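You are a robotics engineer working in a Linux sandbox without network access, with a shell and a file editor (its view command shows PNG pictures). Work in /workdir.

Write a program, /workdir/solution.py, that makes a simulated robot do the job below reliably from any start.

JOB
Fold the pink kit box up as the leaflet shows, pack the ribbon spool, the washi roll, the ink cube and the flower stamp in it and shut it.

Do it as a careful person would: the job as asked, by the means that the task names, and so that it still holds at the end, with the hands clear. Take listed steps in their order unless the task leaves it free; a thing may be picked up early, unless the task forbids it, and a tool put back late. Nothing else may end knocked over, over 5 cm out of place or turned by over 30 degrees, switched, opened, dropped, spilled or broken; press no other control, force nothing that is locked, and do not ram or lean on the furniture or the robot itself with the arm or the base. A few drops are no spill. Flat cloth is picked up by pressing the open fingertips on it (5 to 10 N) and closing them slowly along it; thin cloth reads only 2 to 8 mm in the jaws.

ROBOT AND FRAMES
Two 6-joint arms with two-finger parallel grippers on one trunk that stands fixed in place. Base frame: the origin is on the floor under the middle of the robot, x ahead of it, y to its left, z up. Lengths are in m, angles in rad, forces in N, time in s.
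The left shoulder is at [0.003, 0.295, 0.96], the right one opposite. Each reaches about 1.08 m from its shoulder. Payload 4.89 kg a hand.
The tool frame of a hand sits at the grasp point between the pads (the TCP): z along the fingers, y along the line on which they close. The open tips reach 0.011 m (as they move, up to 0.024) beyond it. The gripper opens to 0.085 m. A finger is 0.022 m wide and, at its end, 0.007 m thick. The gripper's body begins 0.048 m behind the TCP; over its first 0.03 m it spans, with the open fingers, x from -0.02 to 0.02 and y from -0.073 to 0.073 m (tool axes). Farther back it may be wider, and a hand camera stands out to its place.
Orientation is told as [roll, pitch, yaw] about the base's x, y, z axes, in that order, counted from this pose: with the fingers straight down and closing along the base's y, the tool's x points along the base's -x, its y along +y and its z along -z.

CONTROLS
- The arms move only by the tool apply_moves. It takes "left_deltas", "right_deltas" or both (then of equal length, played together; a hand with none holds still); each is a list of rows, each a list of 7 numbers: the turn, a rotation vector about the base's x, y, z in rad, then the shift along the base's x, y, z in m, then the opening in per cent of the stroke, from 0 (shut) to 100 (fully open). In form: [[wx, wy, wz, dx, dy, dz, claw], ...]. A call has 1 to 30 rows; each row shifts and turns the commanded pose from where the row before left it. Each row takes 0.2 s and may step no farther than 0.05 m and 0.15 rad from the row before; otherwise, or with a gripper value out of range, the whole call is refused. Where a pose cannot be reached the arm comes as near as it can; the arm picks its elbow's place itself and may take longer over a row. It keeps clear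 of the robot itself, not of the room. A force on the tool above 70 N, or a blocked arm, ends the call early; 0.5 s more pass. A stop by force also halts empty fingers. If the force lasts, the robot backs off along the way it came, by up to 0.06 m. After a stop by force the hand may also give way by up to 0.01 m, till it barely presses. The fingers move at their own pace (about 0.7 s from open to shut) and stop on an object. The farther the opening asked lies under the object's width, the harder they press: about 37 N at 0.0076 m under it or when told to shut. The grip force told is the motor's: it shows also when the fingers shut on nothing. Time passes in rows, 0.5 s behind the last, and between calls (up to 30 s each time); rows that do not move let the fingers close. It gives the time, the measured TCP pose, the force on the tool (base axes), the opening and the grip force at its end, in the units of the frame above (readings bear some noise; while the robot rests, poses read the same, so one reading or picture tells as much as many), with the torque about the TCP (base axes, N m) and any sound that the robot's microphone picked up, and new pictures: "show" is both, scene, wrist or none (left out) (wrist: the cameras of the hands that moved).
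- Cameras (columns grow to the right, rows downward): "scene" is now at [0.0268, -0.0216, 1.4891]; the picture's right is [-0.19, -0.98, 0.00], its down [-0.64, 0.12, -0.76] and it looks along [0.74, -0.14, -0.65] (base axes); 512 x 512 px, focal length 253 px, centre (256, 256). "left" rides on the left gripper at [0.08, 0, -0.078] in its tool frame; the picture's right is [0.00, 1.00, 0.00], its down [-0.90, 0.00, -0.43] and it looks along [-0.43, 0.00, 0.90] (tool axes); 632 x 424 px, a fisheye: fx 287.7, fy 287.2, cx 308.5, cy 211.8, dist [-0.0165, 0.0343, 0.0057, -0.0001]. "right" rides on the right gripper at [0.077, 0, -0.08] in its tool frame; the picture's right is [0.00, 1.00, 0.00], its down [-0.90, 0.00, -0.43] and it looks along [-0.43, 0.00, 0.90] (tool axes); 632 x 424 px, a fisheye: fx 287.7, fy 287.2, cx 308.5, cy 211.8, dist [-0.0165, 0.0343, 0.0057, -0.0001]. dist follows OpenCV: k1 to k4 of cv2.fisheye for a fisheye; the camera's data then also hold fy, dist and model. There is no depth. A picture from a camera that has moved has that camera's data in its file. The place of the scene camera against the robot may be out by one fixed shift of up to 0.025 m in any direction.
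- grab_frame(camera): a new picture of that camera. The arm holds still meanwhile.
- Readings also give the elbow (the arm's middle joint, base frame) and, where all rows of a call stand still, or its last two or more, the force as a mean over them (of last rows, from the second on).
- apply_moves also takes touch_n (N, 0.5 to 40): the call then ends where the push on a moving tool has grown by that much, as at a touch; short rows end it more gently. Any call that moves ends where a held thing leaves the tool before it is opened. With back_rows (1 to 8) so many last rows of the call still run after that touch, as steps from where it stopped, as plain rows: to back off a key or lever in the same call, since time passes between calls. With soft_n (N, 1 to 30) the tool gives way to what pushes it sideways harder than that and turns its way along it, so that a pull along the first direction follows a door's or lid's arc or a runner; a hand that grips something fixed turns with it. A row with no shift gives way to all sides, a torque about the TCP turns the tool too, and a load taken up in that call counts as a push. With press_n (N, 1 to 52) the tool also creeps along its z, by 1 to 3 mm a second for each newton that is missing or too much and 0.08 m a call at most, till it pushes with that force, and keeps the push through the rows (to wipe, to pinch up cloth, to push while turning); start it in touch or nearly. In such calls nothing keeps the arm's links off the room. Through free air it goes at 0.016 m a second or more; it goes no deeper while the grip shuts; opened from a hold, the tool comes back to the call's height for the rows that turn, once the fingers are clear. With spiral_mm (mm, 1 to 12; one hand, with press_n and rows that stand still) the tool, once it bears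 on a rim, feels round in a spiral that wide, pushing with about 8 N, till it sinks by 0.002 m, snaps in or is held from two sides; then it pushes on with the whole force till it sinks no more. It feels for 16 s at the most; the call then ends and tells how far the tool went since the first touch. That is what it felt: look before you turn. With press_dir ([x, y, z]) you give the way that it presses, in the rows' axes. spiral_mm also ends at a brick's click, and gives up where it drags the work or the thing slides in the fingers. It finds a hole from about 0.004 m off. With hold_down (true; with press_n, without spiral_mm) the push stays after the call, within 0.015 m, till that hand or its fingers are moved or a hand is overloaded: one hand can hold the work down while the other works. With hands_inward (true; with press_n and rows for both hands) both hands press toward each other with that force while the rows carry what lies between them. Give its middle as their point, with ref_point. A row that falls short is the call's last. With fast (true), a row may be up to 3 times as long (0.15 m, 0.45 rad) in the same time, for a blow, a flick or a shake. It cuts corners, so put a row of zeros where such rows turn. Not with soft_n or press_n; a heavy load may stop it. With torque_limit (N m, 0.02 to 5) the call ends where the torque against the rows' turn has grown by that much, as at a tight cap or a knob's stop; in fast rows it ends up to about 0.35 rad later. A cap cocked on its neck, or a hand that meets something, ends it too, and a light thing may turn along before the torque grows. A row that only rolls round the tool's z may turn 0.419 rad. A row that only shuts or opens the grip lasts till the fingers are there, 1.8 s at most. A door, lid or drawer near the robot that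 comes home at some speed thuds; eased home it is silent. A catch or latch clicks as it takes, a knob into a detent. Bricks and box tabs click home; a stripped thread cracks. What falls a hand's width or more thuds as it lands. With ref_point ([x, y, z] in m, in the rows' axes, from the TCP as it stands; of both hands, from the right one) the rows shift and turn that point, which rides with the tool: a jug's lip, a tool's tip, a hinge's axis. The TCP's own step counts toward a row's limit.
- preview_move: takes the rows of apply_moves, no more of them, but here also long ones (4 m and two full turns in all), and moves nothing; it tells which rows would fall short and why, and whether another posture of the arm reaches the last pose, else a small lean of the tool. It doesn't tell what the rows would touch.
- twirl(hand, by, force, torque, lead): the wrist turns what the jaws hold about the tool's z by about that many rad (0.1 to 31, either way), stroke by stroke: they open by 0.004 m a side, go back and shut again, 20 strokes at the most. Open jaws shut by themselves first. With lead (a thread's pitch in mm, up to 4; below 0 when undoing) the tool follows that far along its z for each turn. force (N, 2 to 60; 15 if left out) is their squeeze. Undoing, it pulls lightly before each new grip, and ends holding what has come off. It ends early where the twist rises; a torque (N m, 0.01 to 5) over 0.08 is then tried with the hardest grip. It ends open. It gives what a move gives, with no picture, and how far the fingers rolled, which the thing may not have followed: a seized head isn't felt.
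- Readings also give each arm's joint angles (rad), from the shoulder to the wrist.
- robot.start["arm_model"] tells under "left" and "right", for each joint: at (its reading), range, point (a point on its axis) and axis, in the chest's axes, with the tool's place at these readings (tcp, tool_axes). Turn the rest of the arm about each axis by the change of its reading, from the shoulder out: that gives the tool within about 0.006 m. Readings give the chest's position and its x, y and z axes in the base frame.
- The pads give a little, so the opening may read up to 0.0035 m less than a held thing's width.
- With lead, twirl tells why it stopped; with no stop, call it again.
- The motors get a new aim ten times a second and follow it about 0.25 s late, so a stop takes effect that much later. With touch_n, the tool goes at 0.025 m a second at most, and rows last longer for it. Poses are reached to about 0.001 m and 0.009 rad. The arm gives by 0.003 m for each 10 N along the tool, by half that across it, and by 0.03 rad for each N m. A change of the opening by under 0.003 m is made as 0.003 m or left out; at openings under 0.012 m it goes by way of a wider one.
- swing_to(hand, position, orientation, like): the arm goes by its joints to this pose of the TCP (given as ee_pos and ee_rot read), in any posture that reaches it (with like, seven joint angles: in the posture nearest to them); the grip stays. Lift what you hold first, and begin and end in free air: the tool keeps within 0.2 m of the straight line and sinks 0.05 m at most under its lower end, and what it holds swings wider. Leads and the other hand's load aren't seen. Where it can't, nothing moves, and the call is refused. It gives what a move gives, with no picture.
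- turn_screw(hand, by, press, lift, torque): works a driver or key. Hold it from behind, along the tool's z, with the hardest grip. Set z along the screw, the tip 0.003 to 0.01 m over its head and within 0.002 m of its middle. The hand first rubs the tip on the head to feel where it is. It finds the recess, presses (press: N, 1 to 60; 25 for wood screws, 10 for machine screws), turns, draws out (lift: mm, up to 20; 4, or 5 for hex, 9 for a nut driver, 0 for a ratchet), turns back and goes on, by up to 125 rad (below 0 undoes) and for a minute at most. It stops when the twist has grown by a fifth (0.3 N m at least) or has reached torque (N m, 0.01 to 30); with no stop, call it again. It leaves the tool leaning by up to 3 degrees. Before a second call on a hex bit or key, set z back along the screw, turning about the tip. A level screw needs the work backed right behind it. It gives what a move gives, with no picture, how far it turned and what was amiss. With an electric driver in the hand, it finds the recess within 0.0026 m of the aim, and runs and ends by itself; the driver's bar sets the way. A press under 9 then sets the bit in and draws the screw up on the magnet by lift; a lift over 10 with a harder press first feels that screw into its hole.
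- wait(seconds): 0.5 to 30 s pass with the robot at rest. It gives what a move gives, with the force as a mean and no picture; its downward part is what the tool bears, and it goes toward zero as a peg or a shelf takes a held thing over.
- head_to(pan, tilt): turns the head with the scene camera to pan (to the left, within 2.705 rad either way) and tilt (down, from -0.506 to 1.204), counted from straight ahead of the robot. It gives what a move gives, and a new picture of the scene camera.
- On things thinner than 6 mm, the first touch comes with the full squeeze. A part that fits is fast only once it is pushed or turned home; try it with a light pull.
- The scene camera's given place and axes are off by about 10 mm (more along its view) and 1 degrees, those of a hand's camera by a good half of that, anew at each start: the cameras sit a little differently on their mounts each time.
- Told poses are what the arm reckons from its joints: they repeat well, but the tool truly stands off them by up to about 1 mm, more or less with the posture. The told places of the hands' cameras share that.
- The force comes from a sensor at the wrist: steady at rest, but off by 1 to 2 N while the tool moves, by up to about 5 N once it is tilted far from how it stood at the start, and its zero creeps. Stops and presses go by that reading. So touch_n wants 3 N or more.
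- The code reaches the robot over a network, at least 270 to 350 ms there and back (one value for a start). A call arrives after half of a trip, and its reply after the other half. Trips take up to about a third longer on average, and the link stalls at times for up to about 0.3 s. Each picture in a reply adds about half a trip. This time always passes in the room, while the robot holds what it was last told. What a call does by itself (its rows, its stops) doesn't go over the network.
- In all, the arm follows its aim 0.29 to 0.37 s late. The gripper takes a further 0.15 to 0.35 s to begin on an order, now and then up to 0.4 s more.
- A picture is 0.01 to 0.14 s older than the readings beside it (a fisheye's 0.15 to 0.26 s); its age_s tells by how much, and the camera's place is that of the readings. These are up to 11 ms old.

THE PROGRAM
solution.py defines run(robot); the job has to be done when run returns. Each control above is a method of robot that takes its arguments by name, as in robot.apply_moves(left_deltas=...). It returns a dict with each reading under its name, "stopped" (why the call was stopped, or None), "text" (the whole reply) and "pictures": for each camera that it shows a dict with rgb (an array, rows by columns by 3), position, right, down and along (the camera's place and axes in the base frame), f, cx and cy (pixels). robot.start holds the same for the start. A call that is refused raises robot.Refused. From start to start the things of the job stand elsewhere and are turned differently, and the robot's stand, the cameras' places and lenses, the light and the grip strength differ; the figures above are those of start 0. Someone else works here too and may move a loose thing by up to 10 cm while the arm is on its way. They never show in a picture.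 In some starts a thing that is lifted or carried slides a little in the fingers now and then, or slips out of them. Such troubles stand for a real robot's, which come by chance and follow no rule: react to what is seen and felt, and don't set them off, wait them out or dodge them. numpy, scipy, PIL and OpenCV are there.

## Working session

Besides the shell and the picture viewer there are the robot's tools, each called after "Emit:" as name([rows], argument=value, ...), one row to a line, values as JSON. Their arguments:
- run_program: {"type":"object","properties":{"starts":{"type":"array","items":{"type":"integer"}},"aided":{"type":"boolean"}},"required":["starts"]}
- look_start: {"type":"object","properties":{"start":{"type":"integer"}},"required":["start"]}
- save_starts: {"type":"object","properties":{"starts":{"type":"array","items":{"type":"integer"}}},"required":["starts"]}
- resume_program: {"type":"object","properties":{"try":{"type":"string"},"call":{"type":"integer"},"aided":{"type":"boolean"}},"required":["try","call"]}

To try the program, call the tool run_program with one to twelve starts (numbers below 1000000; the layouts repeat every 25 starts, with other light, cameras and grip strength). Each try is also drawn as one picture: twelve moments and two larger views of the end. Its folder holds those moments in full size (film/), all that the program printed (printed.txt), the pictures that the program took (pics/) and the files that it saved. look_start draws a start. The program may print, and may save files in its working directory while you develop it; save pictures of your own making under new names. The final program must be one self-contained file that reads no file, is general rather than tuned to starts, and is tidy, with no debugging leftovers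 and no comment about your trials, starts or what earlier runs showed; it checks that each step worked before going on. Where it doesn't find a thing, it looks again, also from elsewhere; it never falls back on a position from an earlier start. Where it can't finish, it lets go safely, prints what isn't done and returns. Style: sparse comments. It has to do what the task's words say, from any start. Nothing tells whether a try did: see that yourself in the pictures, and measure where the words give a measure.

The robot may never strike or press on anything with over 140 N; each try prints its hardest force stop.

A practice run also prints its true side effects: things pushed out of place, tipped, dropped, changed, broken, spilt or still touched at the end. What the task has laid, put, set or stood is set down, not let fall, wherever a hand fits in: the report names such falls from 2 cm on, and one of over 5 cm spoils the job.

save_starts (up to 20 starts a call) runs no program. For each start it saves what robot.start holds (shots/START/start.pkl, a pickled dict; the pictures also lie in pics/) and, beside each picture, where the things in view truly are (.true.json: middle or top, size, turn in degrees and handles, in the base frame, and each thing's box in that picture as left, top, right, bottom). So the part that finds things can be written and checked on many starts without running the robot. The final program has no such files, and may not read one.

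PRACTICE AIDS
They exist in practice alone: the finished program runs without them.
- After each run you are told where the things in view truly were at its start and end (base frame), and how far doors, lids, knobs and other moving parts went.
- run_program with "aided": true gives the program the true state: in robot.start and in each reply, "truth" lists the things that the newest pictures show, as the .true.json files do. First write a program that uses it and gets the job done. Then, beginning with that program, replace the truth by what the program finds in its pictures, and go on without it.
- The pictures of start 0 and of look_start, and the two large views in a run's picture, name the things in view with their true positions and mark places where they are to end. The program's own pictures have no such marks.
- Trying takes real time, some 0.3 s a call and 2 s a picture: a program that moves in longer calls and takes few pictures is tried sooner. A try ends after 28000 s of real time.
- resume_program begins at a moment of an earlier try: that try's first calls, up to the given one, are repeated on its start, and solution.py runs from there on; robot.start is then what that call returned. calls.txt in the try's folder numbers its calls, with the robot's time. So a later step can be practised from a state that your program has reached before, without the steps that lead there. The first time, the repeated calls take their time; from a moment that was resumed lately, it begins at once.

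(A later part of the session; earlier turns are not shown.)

```bash
cd /workdir && ls && wc -l src/*.py && cat mk.sh && cat src/10_kin.py src/20_card.py
```

```text
all_scene.png
cam.py
ex
fake.py
geom.py
lg.sh
lib0.py
mk.sh
mont.py
old
pics
runs
shots
solution.py
src
start0
sumstarts.py
t1.py
tv.py
v.png
v2.png
  138 src/10_kin.py
  128 src/20_card.py
  184 src/25_vision.py
   74 src/27_table.py
   44 src/28_goods.py
  165 src/30_motion.py
  336 src/35_steps.py
  153 src/37_pack.py
  447 src/40_job.py
   67 src/90_dev.py
 1736 total
#!/bin/bash
cd /workdir; cat src/*.py ex/$1.py > solution.py
import collections
import contextlib
import functools
import itertools
import math
import re

import cv2
import numpy as np
from scipy import ndimage
from scipy.optimize import least_squares
from scipy.spatial.distance import cdist
from scipy.spatial.transform import Rotation

X, Y, Z = np.eye(3)
MM = 0.001
HANDS = ("left", "right")
OTHER = {"left": "right", "right": "left"}
DOWN = np.diag([-1.0, 1.0, -1.0])
rad = np.radians


def unit(v):
    v = np.asarray(v, float)
    return v / np.linalg.norm(v)


def turn(axis, angle):
    return cv2.Rodrigues(np.asarray(axis, float) * angle)[0]


def wrap(angle):
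    return (angle + np.pi) % (2 * np.pi) - np.pi


def heading(angle):
    return np.array([math.cos(angle), math.sin(angle), 0.0])


def attitude(yaw, lean=(0.0, 0.0)):
    """Tool axes: fingers down, turned by yaw, then the wrist leant along the vector `lean` (rad)."""
    return turn([-lean[1], lean[0], 0.0], 1.0) @ turn(Z, yaw) @ DOWN


def yaw_and_lean(axes):
    up = -axes[:, 2]
    size = np.hypot(up[0], up[1])
    lean = up[:2] / max(size, 1e-9) * np.arctan2(size, up[2])
    level = turn([lean[1], -lean[0], 0.0], 1.0) @ axes
    return np.arctan2(-level[0, 1], level[1, 1]), lean


# ---------------------------------------------------------------- arm and hand model

JOINT_LOW = rad([-170, -95, 2, -66, 10, -175])
JOINT_HIGH = rad([170, 112, 164, 273, 170, 175])
SHOULDER = np.array([0.06, 0.42, 0.96])
UPPER_ARM, FOREARM, SIDE_STEP, WRIST_STEP, HAND_LENGTH = 0.425, 0.392, 0.134, 0.1, 0.242
# Balls along the links: first and last share of the link, how many, radius.
LINKS = [(0, 1.15, 4, 0.065), (0, 1, 9, 0.05), (-0.2, 1, 5, 0.045), (-0.25, 1, 5, 0.045)]
LINK_MIX = np.array([np.eye(5)[i] * (1 - s) + np.eye(5)[i + 1] * s
                     for i, (a, b, n, _) in enumerate(LINKS) for s in np.linspace(a, b, n)])
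LINK_RADII = np.array([radius for _, _, n, radius in LINKS for _ in range(n)])


def arm_posture(hand, point, axes, stretch=0.0):
    """Joint angles, spare reach and the links' landmarks for a tool pose; None if out of reach by over `stretch`."""
    mirror = np.array([1.0, 1.0 if hand == "left" else -1.0, 1.0])
    tool_x, tool_z = axes[:, 0] * mirror, axes[:, 2] * mirror
    wrist = point * mirror - HAND_LENGTH * tool_z - SHOULDER
    radius = math.hypot(wrist[0], wrist[1])
    if radius < 0.25:
        return None
    q1 = -math.atan2(wrist[1], wrist[0]) - math.asin(SIDE_STEP / radius)
    ahead, across = heading(-q1), heading(np.pi / 2 - q1)
    pitch = math.atan2(-tool_z @ ahead, -tool_z[2])
    step = ahead * math.cos(pitch) - Z * math.sin(pitch)
    knuckle = wrist - WRIST_STEP * step
    u, v = knuckle @ ahead, knuckle[2]
    spare = UPPER_ARM + FOREARM - math.hypot(u, v)
    if spare <= -stretch:
        return None
    q3 = math.acos(min(max((u * u + v * v - UPPER_ARM**2 - FOREARM**2) / (2 * UPPER_ARM * FOREARM), -1), 1))
    q2 = math.atan2(u, v) - math.atan2(FOREARM * math.sin(q3), UPPER_ARM + FOREARM * math.cos(q3))
    q5 = math.acos(min(max(-tool_z @ across, -1), 1))
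    q6 = math.atan2(-axes[:, 1] * mirror @ step * mirror[1], -step @ tool_x)
    elbow = UPPER_ARM * (ahead * math.sin(q2) + Z * math.cos(q2))
    marks = np.array([elbow - 0.19 * across, elbow, knuckle + SIDE_STEP * across, knuckle, wrist])
    return np.array([q1, q2, q3, q2 + q3 - pitch, q5, q6]), spare, (marks + SHOULDER) * mirror


def finger_joint(width):
    y = 37.0 - (85.4 - width) / 2
    return 13.2 + y, np.sqrt(57.5**2 - y * y) - 77.5


def tip_depth(width):
    """How far (mm) the fingertips lie beyond the tool point at this opening (mm)."""
    return finger_joint(width)[1] + 44.5


@functools.lru_cache(maxsize=None)
def hand_balls(width):
    """The gripper and its camera as balls (centre, radius) in the tool frame."""
    y, z = finger_joint(width)
    shut = 1 - width / 85.0
    crank = np.array([62.0 - 6.5 * shut**2, -87.6 + 23.8 * shut])
    bars = [((width / 2 + 4, z + 40.5), (width / 2 + 4, z + 11), 7, 4, 6),
            ((width / 2 + 8, z + 35), (y + 14, z), 4, 6, 5), ((y + 18, z - 6.5), crank, 6, 7, 5),
            ((y, z), (13.2, -77.5), 12, 7, 5), (crank, (30.6, -83.5), 6, 7, 3)]
    balls = [(sx * x, sy * b, c, r) for a, e, x, r, n in bars for b, c in np.linspace(a, e, n)
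             for sx in (-1, 1) for sy in (-1, 1)]
    balls += [(0, 0, -68, 22), (78, 0, -84, 21), (52, 0, -90, 14), (-44, 0, -84, 17)]
    return np.array(balls + [(0, 0, z, 41) for z in np.linspace(-266, -82, 8)]) * MM


def carried(balls, point, axes):
    return np.hstack([balls[:, :3] @ axes.T + point, balls[:, 3:]])


def tool_balls(point, axes, width):
    return carried(hand_balls(round(width)), point, axes)


def body_balls(hand, point, axes, width, stretch=0.0):
    marks = arm_posture(hand, point, axes, stretch)[2]
    return np.vstack([np.hstack([LINK_MIX @ marks, LINK_RADII[:, None]]), tool_balls(point, axes, width)])


def gap(a, b, beyond=0.03):
    """The least distance between two sets of balls, or `beyond` if it is larger."""
    for _ in range(2):
        low, high = (b[:, :3] - b[:, 3:]).min(0) - beyond, (b[:, :3] + b[:, 3:]).max(0) + beyond
        a, b = b, a[((a[:, :3] + a[:, 3:] > low) & (a[:, :3] - a[:, 3:] < high)).all(1)]
        if not len(b):
            return beyond
    return min(beyond, (cdist(a[:, :3], b[:, :3]) - a[:, 3:] - b[:, 3]).min())


# ---------------------------------------------------------------- the kit box (mm; x to a side, y to the lid)

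CARD = 2.8
HALF = CARD / 2
WALL = 48.2


def both(half):
    return half + [(-x, y) for x, y in reversed(half)]


def flipped(side, outline):
    return [(side * x, y) for x, y in outline]


# name: (parent, a point of its crease, the way it lies out from the crease, flat outline)
PANELS = {
    "base": (None, (0, 0), Y, both([(81.6, -66.6), (81.6, 66.6)])),
    "front": ("base", (0, -66.6), -Y, both([(83, -114.9), (83, -66.6)])),
    "top": ("front", (0, -114.9), -Y, both([(78, -121.6), (78, -114.9)])),
    "inner": ("top", (0, -121.6), -Y, both([(77, -169), (77, -121.6)])),
    "back": ("base", (0, 66.6), Y, both([(82.5, 66.6), (82.5, 114.7)])),
    "lid": ("back", (0, 114.7), Y, both([(77, 114.7), (77, 237.6)])),
    "flap": ("lid", (0, 237.6), Y, both([(73, 237.6), (61, 277.5)])),
}
for _s in (-1, 1):
    PANELS["side", _s] = ("base", (81.6 * _s, 0), X * _s,
                          flipped(_s, [(81.6, -63.4), (129.8, -63.4), (129.8, 63.4), (81.6, 63.4)]))
    PANELS["front ear", _s] = (("side", _s), (0, -63.4), -Y,
                               flipped(_s, [(84, -63.4), (84, -124.5), (116, -124.5), (128, -111), (128, -63.4)]))
    PANELS["back ear", _s] = (("side", _s), (0, 63.4), Y,
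                              flipped(_s, [(84, 63.4), (84, 118), (116, 118), (128, 105), (128, 63.4)]))
    PANELS["tab", _s] = ("inner", (0, -169), -Y, flipped(_s, [(27, -169), (28, -172), (61, -172), (62, -169)]))
    PANELS["wing", _s] = ("lid", (77 * _s, 0), X * _s,
                          flipped(_s, [(77, 120), (95, 128), (110, 148), (117, 167), (117, 217), (77, 230)]))


def panel_frames(folds):
    """Rotation and shift that take each panel from the flat blank to its folded place."""
    frames = {"base": (np.eye(3), np.zeros(3))}
    for name, (parent, (x, y), out, _) in list(PANELS.items())[1:]:
        crease = np.array([x, y, HALF])
        fold = turn(np.cross(out, Z), rad(folds.get(name, 0.0)))
        rotation, shift = frames[parent]
        frames[name] = rotation @ fold, rotation @ (crease - fold @ crease) + shift
    return frames


def panel_grid(outline, pitch=9.0):
    corners = np.array(outline, np.float32)
    low, high = corners.min(0), corners.max(0)
    xs, ys = (np.linspace(a, b, int((b - a) / pitch) + 2) for a, b in zip(low, high))
    return np.array([(x, y, HALF) for x in xs for y in ys
                     if cv2.pointPolygonTest(corners, (float(x), float(y)), True) > -2])


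GRIDS = {name: panel_grid(panel[3]) for name, panel in PANELS.items()}


def panel_sides(outline):
    """The outline's sides: first corner, last corner and outward normal of each."""
    first = np.array(outline, float)
    last = np.roll(first, -1, axis=0)
    normals = (last - first)[:, ::-1] * [1, -1] / np.linalg.norm(last - first, axis=1)[:, None]
    return first, last, normals * np.sign(np.sum(normals * (first - first.mean(0)), axis=1))[:, None]


def panel_rim(outline, pitch=5.0):
    return np.array([(*(a + (b - a) * s / length), *normal) for a, b, normal in zip(*panel_sides(outline))
                     for length in [np.linalg.norm(b - a)] for s in np.arange(3, length - 2.5, pitch)])


SIDES = {name: panel_sides(panel[3]) for name, panel in PANELS.items()}
RIMS = {name: panel_rim(panel[3]) for name, panel in PANELS.items()}


class Box:
    """Where the box stands and how far (degrees) each crease is believed to be folded."""

    def __init__(self, place, yaw, folds=()):
        self.place, self.yaw, self.folds = np.array(place, float), float(yaw), dict(folds)
        self.axes = turn(Z, self.yaw)

    def folded(self, changes):
        return Box(self.place, self.yaw, {**self.folds, **changes})

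    def moved(self, place, yaw):
        return Box(place, yaw, self.folds)

    def way(self, step):
        return np.asarray(step, float) @ self.axes.T * MM

    def world(self, points):
        return self.way(points) + self.place

    def local(self, points):
        return (np.asarray(points) - self.place) @ self.axes / MM

    def apart(self, other):
        """By how much (mm) the two places differ at the base's corners."""
        corners = [(x, y, 0) for x, y in PANELS["base"][3]]
        return np.linalg.norm((self.world(corners) - other.world(corners))[:, :2], axis=1).max() / MM

    def put(self, pose):
        """Takes a tool pose from the box's frame to the base frame."""
        return self.place + self.axes @ pose[0], self.axes @ pose[1], pose[2]

    def points(self):
        return np.vstack([GRIDS[name] @ rotation.T + shift for name, (rotation, shift) in panel_frames(self.folds).items()])

    def balls(self):
        """The panels that stand off the table, as small balls."""
        points = self.points()
        points = np.vstack([points[points[:, 2] > 6], [0, 0, -1000]])
        return np.c_[self.world(points), np.full(len(points), 2 * MM)]

    def hides(self, eye, rays, margin=0.0):
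        """Which rays from the eye meet the card."""
        met = np.zeros(len(rays), bool)
        for name, (rotation, shift) in panel_frames(self.folds).items():
            start, ways = (self.local(eye) - shift) @ rotation, rays @ self.axes @ rotation
            for level in (0.0, CARD):
                far = (level - start[2]) / np.where(abs(ways[:, 2]) < 1e-9, 1e-9, ways[:, 2])
                first, _, normals = SIDES[name]
                out = (start[:2] + far[:, None] * ways[:, :2]) @ normals.T - np.sum(first * normals, axis=1)
                met |= (far > 0) & (out.max(1) < margin)
        return met
```

```bash
cd /workdir && cat src/25_vision.py src/27_table.py src/28_goods.py
```

```text
# ---------------------------------------------------------------- pictures

PINK = 0.07
MOUNT_PLAY = {"scene": [0.02] * 3 + [0.02] * 3, "left": [0.012] * 3 + [0.006] * 3, "right": [0.012] * 3 + [0.006] * 3}


class View:
    """A picture with its camera; `mounts` holds each camera's error of turn and place, in its own axes."""

    def __init__(self, name, picture, mounts):
        self.name, self.picture, self.mounts = name, picture, mounts
        self.told = np.array([picture["right"], picture["down"], picture["along"]], float).T
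        self.focal = np.array([picture["f"], picture.get("fy", picture["f"])], float)
        self.centre = np.array([picture["cx"], picture["cy"]], float)
        self.lens = np.array(picture["dist"], float) if picture.get("model") == "fisheye" else None
        self.rgb = cv2.GaussianBlur(np.asarray(picture["rgb"], np.float32), (0, 0), 0.8)
        red, green, blue = cv2.split(self.rgb)
        self.light, self.magenta = red + green + blue, red - 2 * green + blue
        self.red, self.yellow = (red - green) / (self.light + 45), (green - blue) / (self.light + 45)
        self.pink = np.minimum(self.red - 2 * self.yellow, 2 * self.red)
        self.card = ((self.pink > PINK) & (self.light > 90)).astype(np.float32)
        self.wood = ((self.pink < -0.02) & (self.red > 0.02) & (self.light > 120)).astype(np.float32)

    @property
    def eye(self):
        return self.picture["position"] + self.told @ self.mounts[self.name][3:]

    @property
    def axes(self):
        return self.told @ turn(self.mounts[self.name][:3], 1.0)

    def project(self, points):
        seen = (np.asarray(points) - self.eye) @ self.axes
        if self.lens is None:
            return self.centre + self.focal * seen[..., :2] / np.maximum(seen[..., 2:], 1e-3)
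        size = np.linalg.norm(seen[..., :2], axis=-1, keepdims=True) + 1e-12
        angle = np.arctan2(size, seen[..., 2:])
        bent = angle * np.polyval([*self.lens[::-1], 1.0], np.minimum(angle, 1.5) ** 2)
        return self.centre + self.focal * bent * seen[..., :2] / size

    def rays(self, pixels):
        flat = (np.asarray(pixels, float) - self.centre) / self.focal
        if self.lens is None:
            return np.c_[flat, np.ones(len(flat))] @ self.axes.T
        bent = angle = np.linalg.norm(flat, axis=1) + 1e-12
        for _ in range(8):
            angle = bent / np.polyval([*self.lens[::-1], 1.0], np.minimum(angle, 1.5) ** 2)
        return np.c_[flat * (np.sin(angle) / bent)[:, None], np.cos(angle)] @ self.axes.T

    def on_level(self, rays, z):
        return self.eye + rays * ((z - self.eye[2]) / np.minimum(rays[:, 2:], -1e-3))

    def read(self, channel, pixels):
        return ndimage.map_coordinates(channel, [pixels[..., 1], pixels[..., 0]], order=1)

    def from_above(self, channel, middle, size, pitch):
        """The channel as it lies on the level of `middle`; rows run along x, columns along y."""
        steps = (np.arange(size) - (size - 1) / 2) * pitch
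        grid = np.stack([*np.meshgrid(steps, steps, indexing="ij"), np.zeros((size, size))], axis=-1) + middle
        return cv2.remap(channel, self.project(grid).astype(np.float32), None, cv2.INTER_LINEAR)


def search_box(view, box, yaws, span, pitch=0.005):
    """The best match of the box's outline, at any of the yaws and up to `span` from its believed place."""
    size = 2 * int(0.4 / pitch) + 1
    wide = size + 2 * int(span / pitch)
    card, wood = (view.from_above(channel, box.place, wide, pitch) for channel in (view.card, view.wood))
    frames, best = panel_frames(box.folds), (-np.inf, box)
    for yaw in yaws:
        trial, shape = Box(box.place, yaw), np.zeros((size, size), np.uint8)
        for name, (rotation, shift) in frames.items():
            corners = trial.world([rotation @ [x, y, HALF] + shift for x, y in PANELS[name][3]])
            cells = (view.on_level(corners - view.eye, box.place[2]) - box.place)[:, 1::-1] / pitch + size // 2
            cv2.fillConvexPoly(shape, np.round(np.clip(cells, -999, 999) * 16).astype(np.int32), 1, shift=4)
        border = cv2.dilate(shape, np.ones((9, 9), np.uint8)) - shape
        match = (cv2.matchTemplate(card - 2 * wood, shape.astype(np.float32), cv2.TM_CCORR)
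                 - 1.5 * cv2.matchTemplate(card, border.astype(np.float32), cv2.TM_CCORR)) * pitch**2
        if match.max() > best[0]:
            step = (np.array(np.unravel_index(match.argmax(), match.shape)) - len(match) // 2) * pitch
            best = (match.max(), Box(box.place + [*step, 0], yaw, box.folds))
    return best


def outline(view, box):
    """The places where the card should border on something else: panel, point on it, pixel, outward normal."""
    names, points, placed = [], [], []
    for name, (rotation, shift) in panel_frames(box.folds).items():
        rim = RIMS[name]
        face = np.full(len(rim), CARD if (box.local(view.eye) - shift) @ rotation[:, 2] > HALF else 0.0)
        names += [name] * len(rim)
        points.append(np.c_[rim[:, :2], face])
        placed.append([np.c_[rim[:, :2] + step, face] @ rotation.T + shift
                       for step in (0, rim[:, 2:], rim[:, :1:-1] * [1, -1])])
    pixels, outward, onward = view.project(box.world(np.concatenate(placed, axis=1)))
    normals = (onward - pixels)[:, ::-1] * [1, -1]
    normals *= (np.sign(np.sum(normals * (outward - pixels), axis=1)) / (np.linalg.norm(normals, axis=1) + 1e-9))[:, None]
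    height, width = view.light.shape
    keep = np.flatnonzero((pixels > 10).all(1) & (pixels < [width - 10, height - 10]).all(1)
                          & (np.linalg.norm(pixels - view.centre, axis=1) < 300))
    for step in (3, 8):
        keep = keep[~box.hides(view.eye, view.rays(pixels[keep] + step * normals[keep]))]
    return [names[i] for i in keep], np.vstack(points)[keep], pixels[keep], normals[keep]


def edges(view, box, reach):
    """Like outline, but with the pixels moved to the nearest edge of the pink; those without one are left out."""
    names, points, pixels, normals = outline(view, box)
    steps = np.arange(-reach - 6, reach + 6.1, 0.5)
    lines = pixels[:, None] + steps[:, None] * normals[:, None]
    magenta, pink, light = (view.read(channel, lines) for channel in (view.magenta, view.pink, view.light))
    at = np.arange(12, len(steps) - 12)
    fall = magenta[:, :-4] - magenta[:, 4:]
    before, here, after = fall[:, at - 3], fall[:, at - 2], fall[:, at - 1]
    good = ((here >= before) & (here > after) & (pink[:, at - 6] > PINK) & (pink[:, at + 7] < PINK)
            & (here > 0.25 * magenta[:, at - 6]) & (light[:, at + 12] > 0.45 * light[:, at - 6]))
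    offsets = steps[at] + 0.25 * (before - after) / np.minimum(before - 2 * here + after, -1e-6)
    keep = np.flatnonzero(good.any(1))
    offset = offsets[keep, np.where(good, abs(offsets), 1e9)[keep].argmin(1)]
    return [names[i] for i in keep], points[keep], pixels[keep] + offset[:, None] * normals[keep], normals[keep]


def fit_box(views, box, reaches=(14, 6, 3), shift=0.05, level=1e-5, calibrate=False):
    """Fits folds, place (within `shift`), level (within `level`) and, if asked, the mounts. Also gives the doubt in mm."""
    creases = [name for name, angle in box.folds.items() if angle]
    cameras = sorted({view.name for view in views}) if calibrate else []
    mounts = views[0].mounts
    prior = np.r_[box.place, box.yaw, [box.folds[name] for name in creases], np.zeros(6 * len(cameras))]
    play = np.r_[shift, shift, level, 6 * shift, [3.0] * len(creases), np.ravel([MOUNT_PLAY[name] for name in cameras])]
    guess = np.r_[np.zeros(4 + len(creases)), np.ravel([mounts[name] / MOUNT_PLAY[name] for name in cameras])]

    def unpack(guess):
        values = prior + play * guess
        mounts.update(zip(cameras, values[4 + len(creases):].reshape(-1, 6)))
        return Box(values[:3], values[3], zip(creases, values[4:]))

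    def misfit(guess, found):
        trial = unpack(guess)
        frames = panel_frames(trial.folds)
        rotations, shifts = (np.array(part) for part in zip(*frames.values()))
        errors = []
        for view, (panels, points, pixels, normals) in zip(views, found):
            placed = np.einsum("nij,nj->ni", rotations[panels], points) + shifts[panels]
            errors.append(np.sum((view.project(trial.world(placed)) - pixels) * normals, axis=1))
        return np.concatenate(errors)

    for reach in reaches:
        found = [edges(view, unpack(guess), reach) for view in views]
        found = [(np.array([list(PANELS).index(name) for name in names], int), *rest) for names, *rest in found]
        for _ in range(4):
            errors = misfit(guess, found)
            slopes = np.array([misfit(guess + step, found) - errors for step in 1e-3 * np.eye(len(guess))]).T / 1e-3
            weights = 0.15 / (1 + (errors / (0.3 * reach)) ** 2)
            spread = np.linalg.inv(slopes.T * weights @ slopes + np.eye(len(guess)))
            guess = guess - spread @ (slopes.T * weights @ errors + guess)
    sigma = np.sqrt(np.diag(spread)) * play
    FIT.update(n=len(errors), rms=np.sqrt(np.mean(errors**2)) if len(errors) else 9, sigma=sigma)
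    return unpack(guess), math.hypot(sigma[0], sigma[1], 0.1 * sigma[3]) / MM


def discord(view, box):
    """The share of the expected outline that has bare table inside it or card outside it."""
    _, _, pixels, normals = outline(view, box)
    step = max(3.0, 0.004 * view.focal[0] / np.linalg.norm(view.eye - box.place))
    inside, outside = pixels - step * normals, pixels + step * normals
    covered = box.hides(view.eye, view.rays(inside))
    wrong = (covered & (view.read(view.wood, inside) > 0.5)) | (view.read(view.card, outside) > 0.5)
    right = (view.read(view.card, inside) > 0.5) & (view.read(view.wood, outside) > 0.5)
    FIT.update(wrong=wrong.sum(), right=right.sum())
    return wrong.sum() / (wrong.sum() + right.sum() + 15)


def likeliest_folds(view, box, choices):
    """Of several sets of folds, the one that fits the picture best; the first wins a tie."""
    trials = [box.folded(choice) for choice in choices]
    points = np.unique(np.vstack([trial.points() for trial in trials]).round(), axis=0)
    rays = box.world(points) - view.eye
    pixels = view.project(box.world(points))
    card, wood = view.read(view.card, pixels) > 0.5, view.read(view.wood, pixels) > 0.5
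    faults = np.array([(wood & trial.hides(view.eye, rays, -2)).sum() + (card & ~trial.hides(view.eye, rays, 2)).sum()
                       for trial in trials])
    FIT.update(faults=faults)
    return choices[np.flatnonzero(faults <= 1.1 * faults.min() + 6)[0]]


# ---------------------------------------------------------------- the table

CELL, CELLS = 0.005, 281
CLUTTER = 0.045  # height allowed for whatever lies on the table


class Table:
    """The bare part of the table top, its front edge, and the limits behind it and at its right end."""

    def __init__(self, views, box):
        self.middle = box.place.copy()
        steps = (np.arange(CELLS) - CELLS // 2) * CELL
        cells = np.stack([*np.meshgrid(steps, steps, indexing="ij"), np.zeros((CELLS, CELLS))], axis=-1) + self.middle
        blank = box.hides(box.place + 100 * Z, (cells - box.place - 100 * Z).reshape(-1, 3), 4).reshape(CELLS, CELLS)
        around = ndimage.binary_dilation(blank, iterations=10) & ~blank
        seen, alike, woody = np.zeros((3, CELLS, CELLS))
        for view in views:
            pink, red, light, wood = (view.from_above(channel, self.middle, CELLS, CELL)
                                      for channel in (view.pink, view.red, view.light, view.wood))
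            sample = around & (wood > 0.5)
            if sample.sum() > 100:
                weight = (light > 0.3 * np.median(light[sample])) / np.linalg.norm(cells - view.eye, axis=-1) ** 2
                seen += weight
                alike += weight * (red > 0.02) * (abs(pink - np.median(pink[sample])) < 0.022)
                woody += weight * (red > 0.02) * (pink < 0.55 * np.median(pink[sample]))
        top = self.patch(blank | (alike > 0.55 * seen))
        self.inward, self.front = self.front_edge(cells[top & ~ndimage.binary_erosion(top)])
        self.along = np.cross(Z, self.inward)
        depth, along = self.depth(cells), cells @ self.along
        top = self.patch((blank | (woody > 0.5 * seen)) & (depth > 0))
        strips = np.round(along[top] / 0.02).astype(int)
        self.back = np.median(ndimage.maximum(depth[top], strips - strips.min(), np.unique(strips - strips.min())))
        self.end = np.percentile(along[top], 0.2)
        self.free = ndimage.distance_transform_edt(top | (depth < 0.02)) * CELL - CELL / 2
        FIT.update(top=top, share=woody / (seen + 1e-6))

    @staticmethod
    def patch(mask):
        labels, _ = ndimage.label(ndimage.binary_opening(ndimage.binary_closing(mask, iterations=2), iterations=2))
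        return labels == labels[CELLS // 2, CELLS // 2]

    def front_edge(self, border):
        """The line on the robot's side that most of the border follows: its inward normal and offset."""
        bearing, best = math.atan2(self.middle[1], self.middle[0]), (0, None)
        for normal in map(heading, bearing + rad(np.arange(-60, 60, 0.5))):
            offsets = border @ normal
            counts, bins = np.histogram(offsets, self.middle @ normal + np.arange(-0.5, 0, CELL))
            counts = np.convolve(counts, np.ones(3), "same")
            if counts.max() > best[0]:
                best = (counts.max(), border[abs(offsets - bins[counts.argmax()] - CELL / 2) < 2 * CELL])
        centre = best[1].mean(0)
        normal = np.r_[np.linalg.svd((best[1] - centre)[:, :2], full_matrices=False)[2][1], 0.0]
        normal *= np.sign(normal @ self.middle)
        return normal, centre @ normal

    def depth(self, points):
        return points @ self.inward - self.front

    def spans(self, points):
        return (self.depth(points) > 0) & (self.depth(points) < self.back) & (points @ self.along > self.end)

    def distance(self, points):
        """How far the points lie, seen from above, from the nearest thing on the table."""
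        return ndimage.map_coordinates(self.free, (points - self.middle)[:, :2].T / CELL + CELLS // 2, order=1, mode="nearest")

    def room_to_walls(self, balls):
        centres, radii = balls[:, :3], balls[:, 3]
        return (np.minimum(self.back - self.depth(centres), centres @ self.along - self.end) - radii).min()

    def room(self, balls):
        above = np.maximum(balls[:, 2] - self.middle[2] - CLUTTER, 0)
        return min((np.hypot(self.distance(balls[:, :3]), above) - balls[:, 3]).min(), self.room_to_walls(balls))


# ---------------------------------------------------------------- the goods (mm)

# `mark` gives the inner and outer radius of the colour on top; `slot` is its place in the box.
Good = collections.namedtuple("Good", "name length width height round mark colour slot")
GOODS = [
    Good("ribbon spool", 42, 42, 20, True, (0, 14.5), lambda r, y: (y > 0.11) & (y - r > 0.09), (-25, -22)),
    Good("washi roll", 42, 42, 16, True, (15.5, 21), lambda r, y: (r < -0.06) & (r + y < -0.065), (-25, 26)),
    Good("ink cube", 34, 34, 20, False, (0, 19), lambda r, y: (y < -0.045) & (r + y < 0.025), (28, -23)),
    Good("flower stamp", 42, 30, 20, False, (0, 10.5), lambda r, y: (r > 0.2) & (r + y > 0.17), (28, 24)),
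]
TRAY_FLOOR = 0.004


def spot_good(view, good, near, span, allowed=None):
    """How well the good's colour mark is matched within `span` of the point `near` on its top, and where."""
    pitch = max(MM, span / 200)
    size, half = 2 * int((span + 0.03) / pitch) + 1, int(0.03 / pitch)
    mask = view.from_above(good.colour(view.red, view.yellow).astype(np.float32), near, size, pitch)
    radius = np.hypot(*np.mgrid[-half:half + 1, -half:half + 1]) * pitch / MM
    inner, outer = good.mark
    mark, border = (radius >= inner) & (radius <= outer), (radius < inner - 2) | (abs(radius - outer - 5) < 3)
    match = cv2.matchTemplate(mask, np.float32(mark / mark.sum() - border / border.sum()), cv2.TM_CCORR)
    places = near + np.c_[(np.indices(match.shape).reshape(2, -1).T - len(match) // 2) * pitch, np.zeros(match.size)]
    scores = match.ravel() * (allowed(places) if allowed else 1)
    close = (scores >= 0.95 * scores.max()) & (np.linalg.norm(places - places[scores.argmax()], axis=1) < 0.01)
    return scores.max(), places[close].mean(0)


def square_up(view, good, top):
    """The middle and yaw at which the outline of the good's top lies best on edges of the picture."""
    a, b = good.length / 2, good.width / 2
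    rim = panel_rim([(-a, -b), (a, -b), (a, b), (-a, b)], 2.0)
    across = np.c_[rim[:, :2] + np.multiply.outer([-1.0, 1.0], rim[:, 2:]), np.zeros((2, len(rim), 1))]
    channels = (view.red, view.yellow, 0.15 * np.log(view.light + 45))

    def contrast(trials):
        pixels = view.project(np.array([Box(*trial).world(across) for trial in trials]))
        return np.sqrt(np.linalg.norm([np.diff(view.read(c, pixels), axis=1)[:, 0] for c in channels], axis=0)).mean(1)

    shifts = [np.array([x, y, 0]) * MM for x in range(-3, 4) for y in range(-3, 4)]
    trials = [(top + shift, yaw) for shift in shifts for yaw in rad(range(0, 180, 2))]
    return trials[contrast(trials).argmax()]
```

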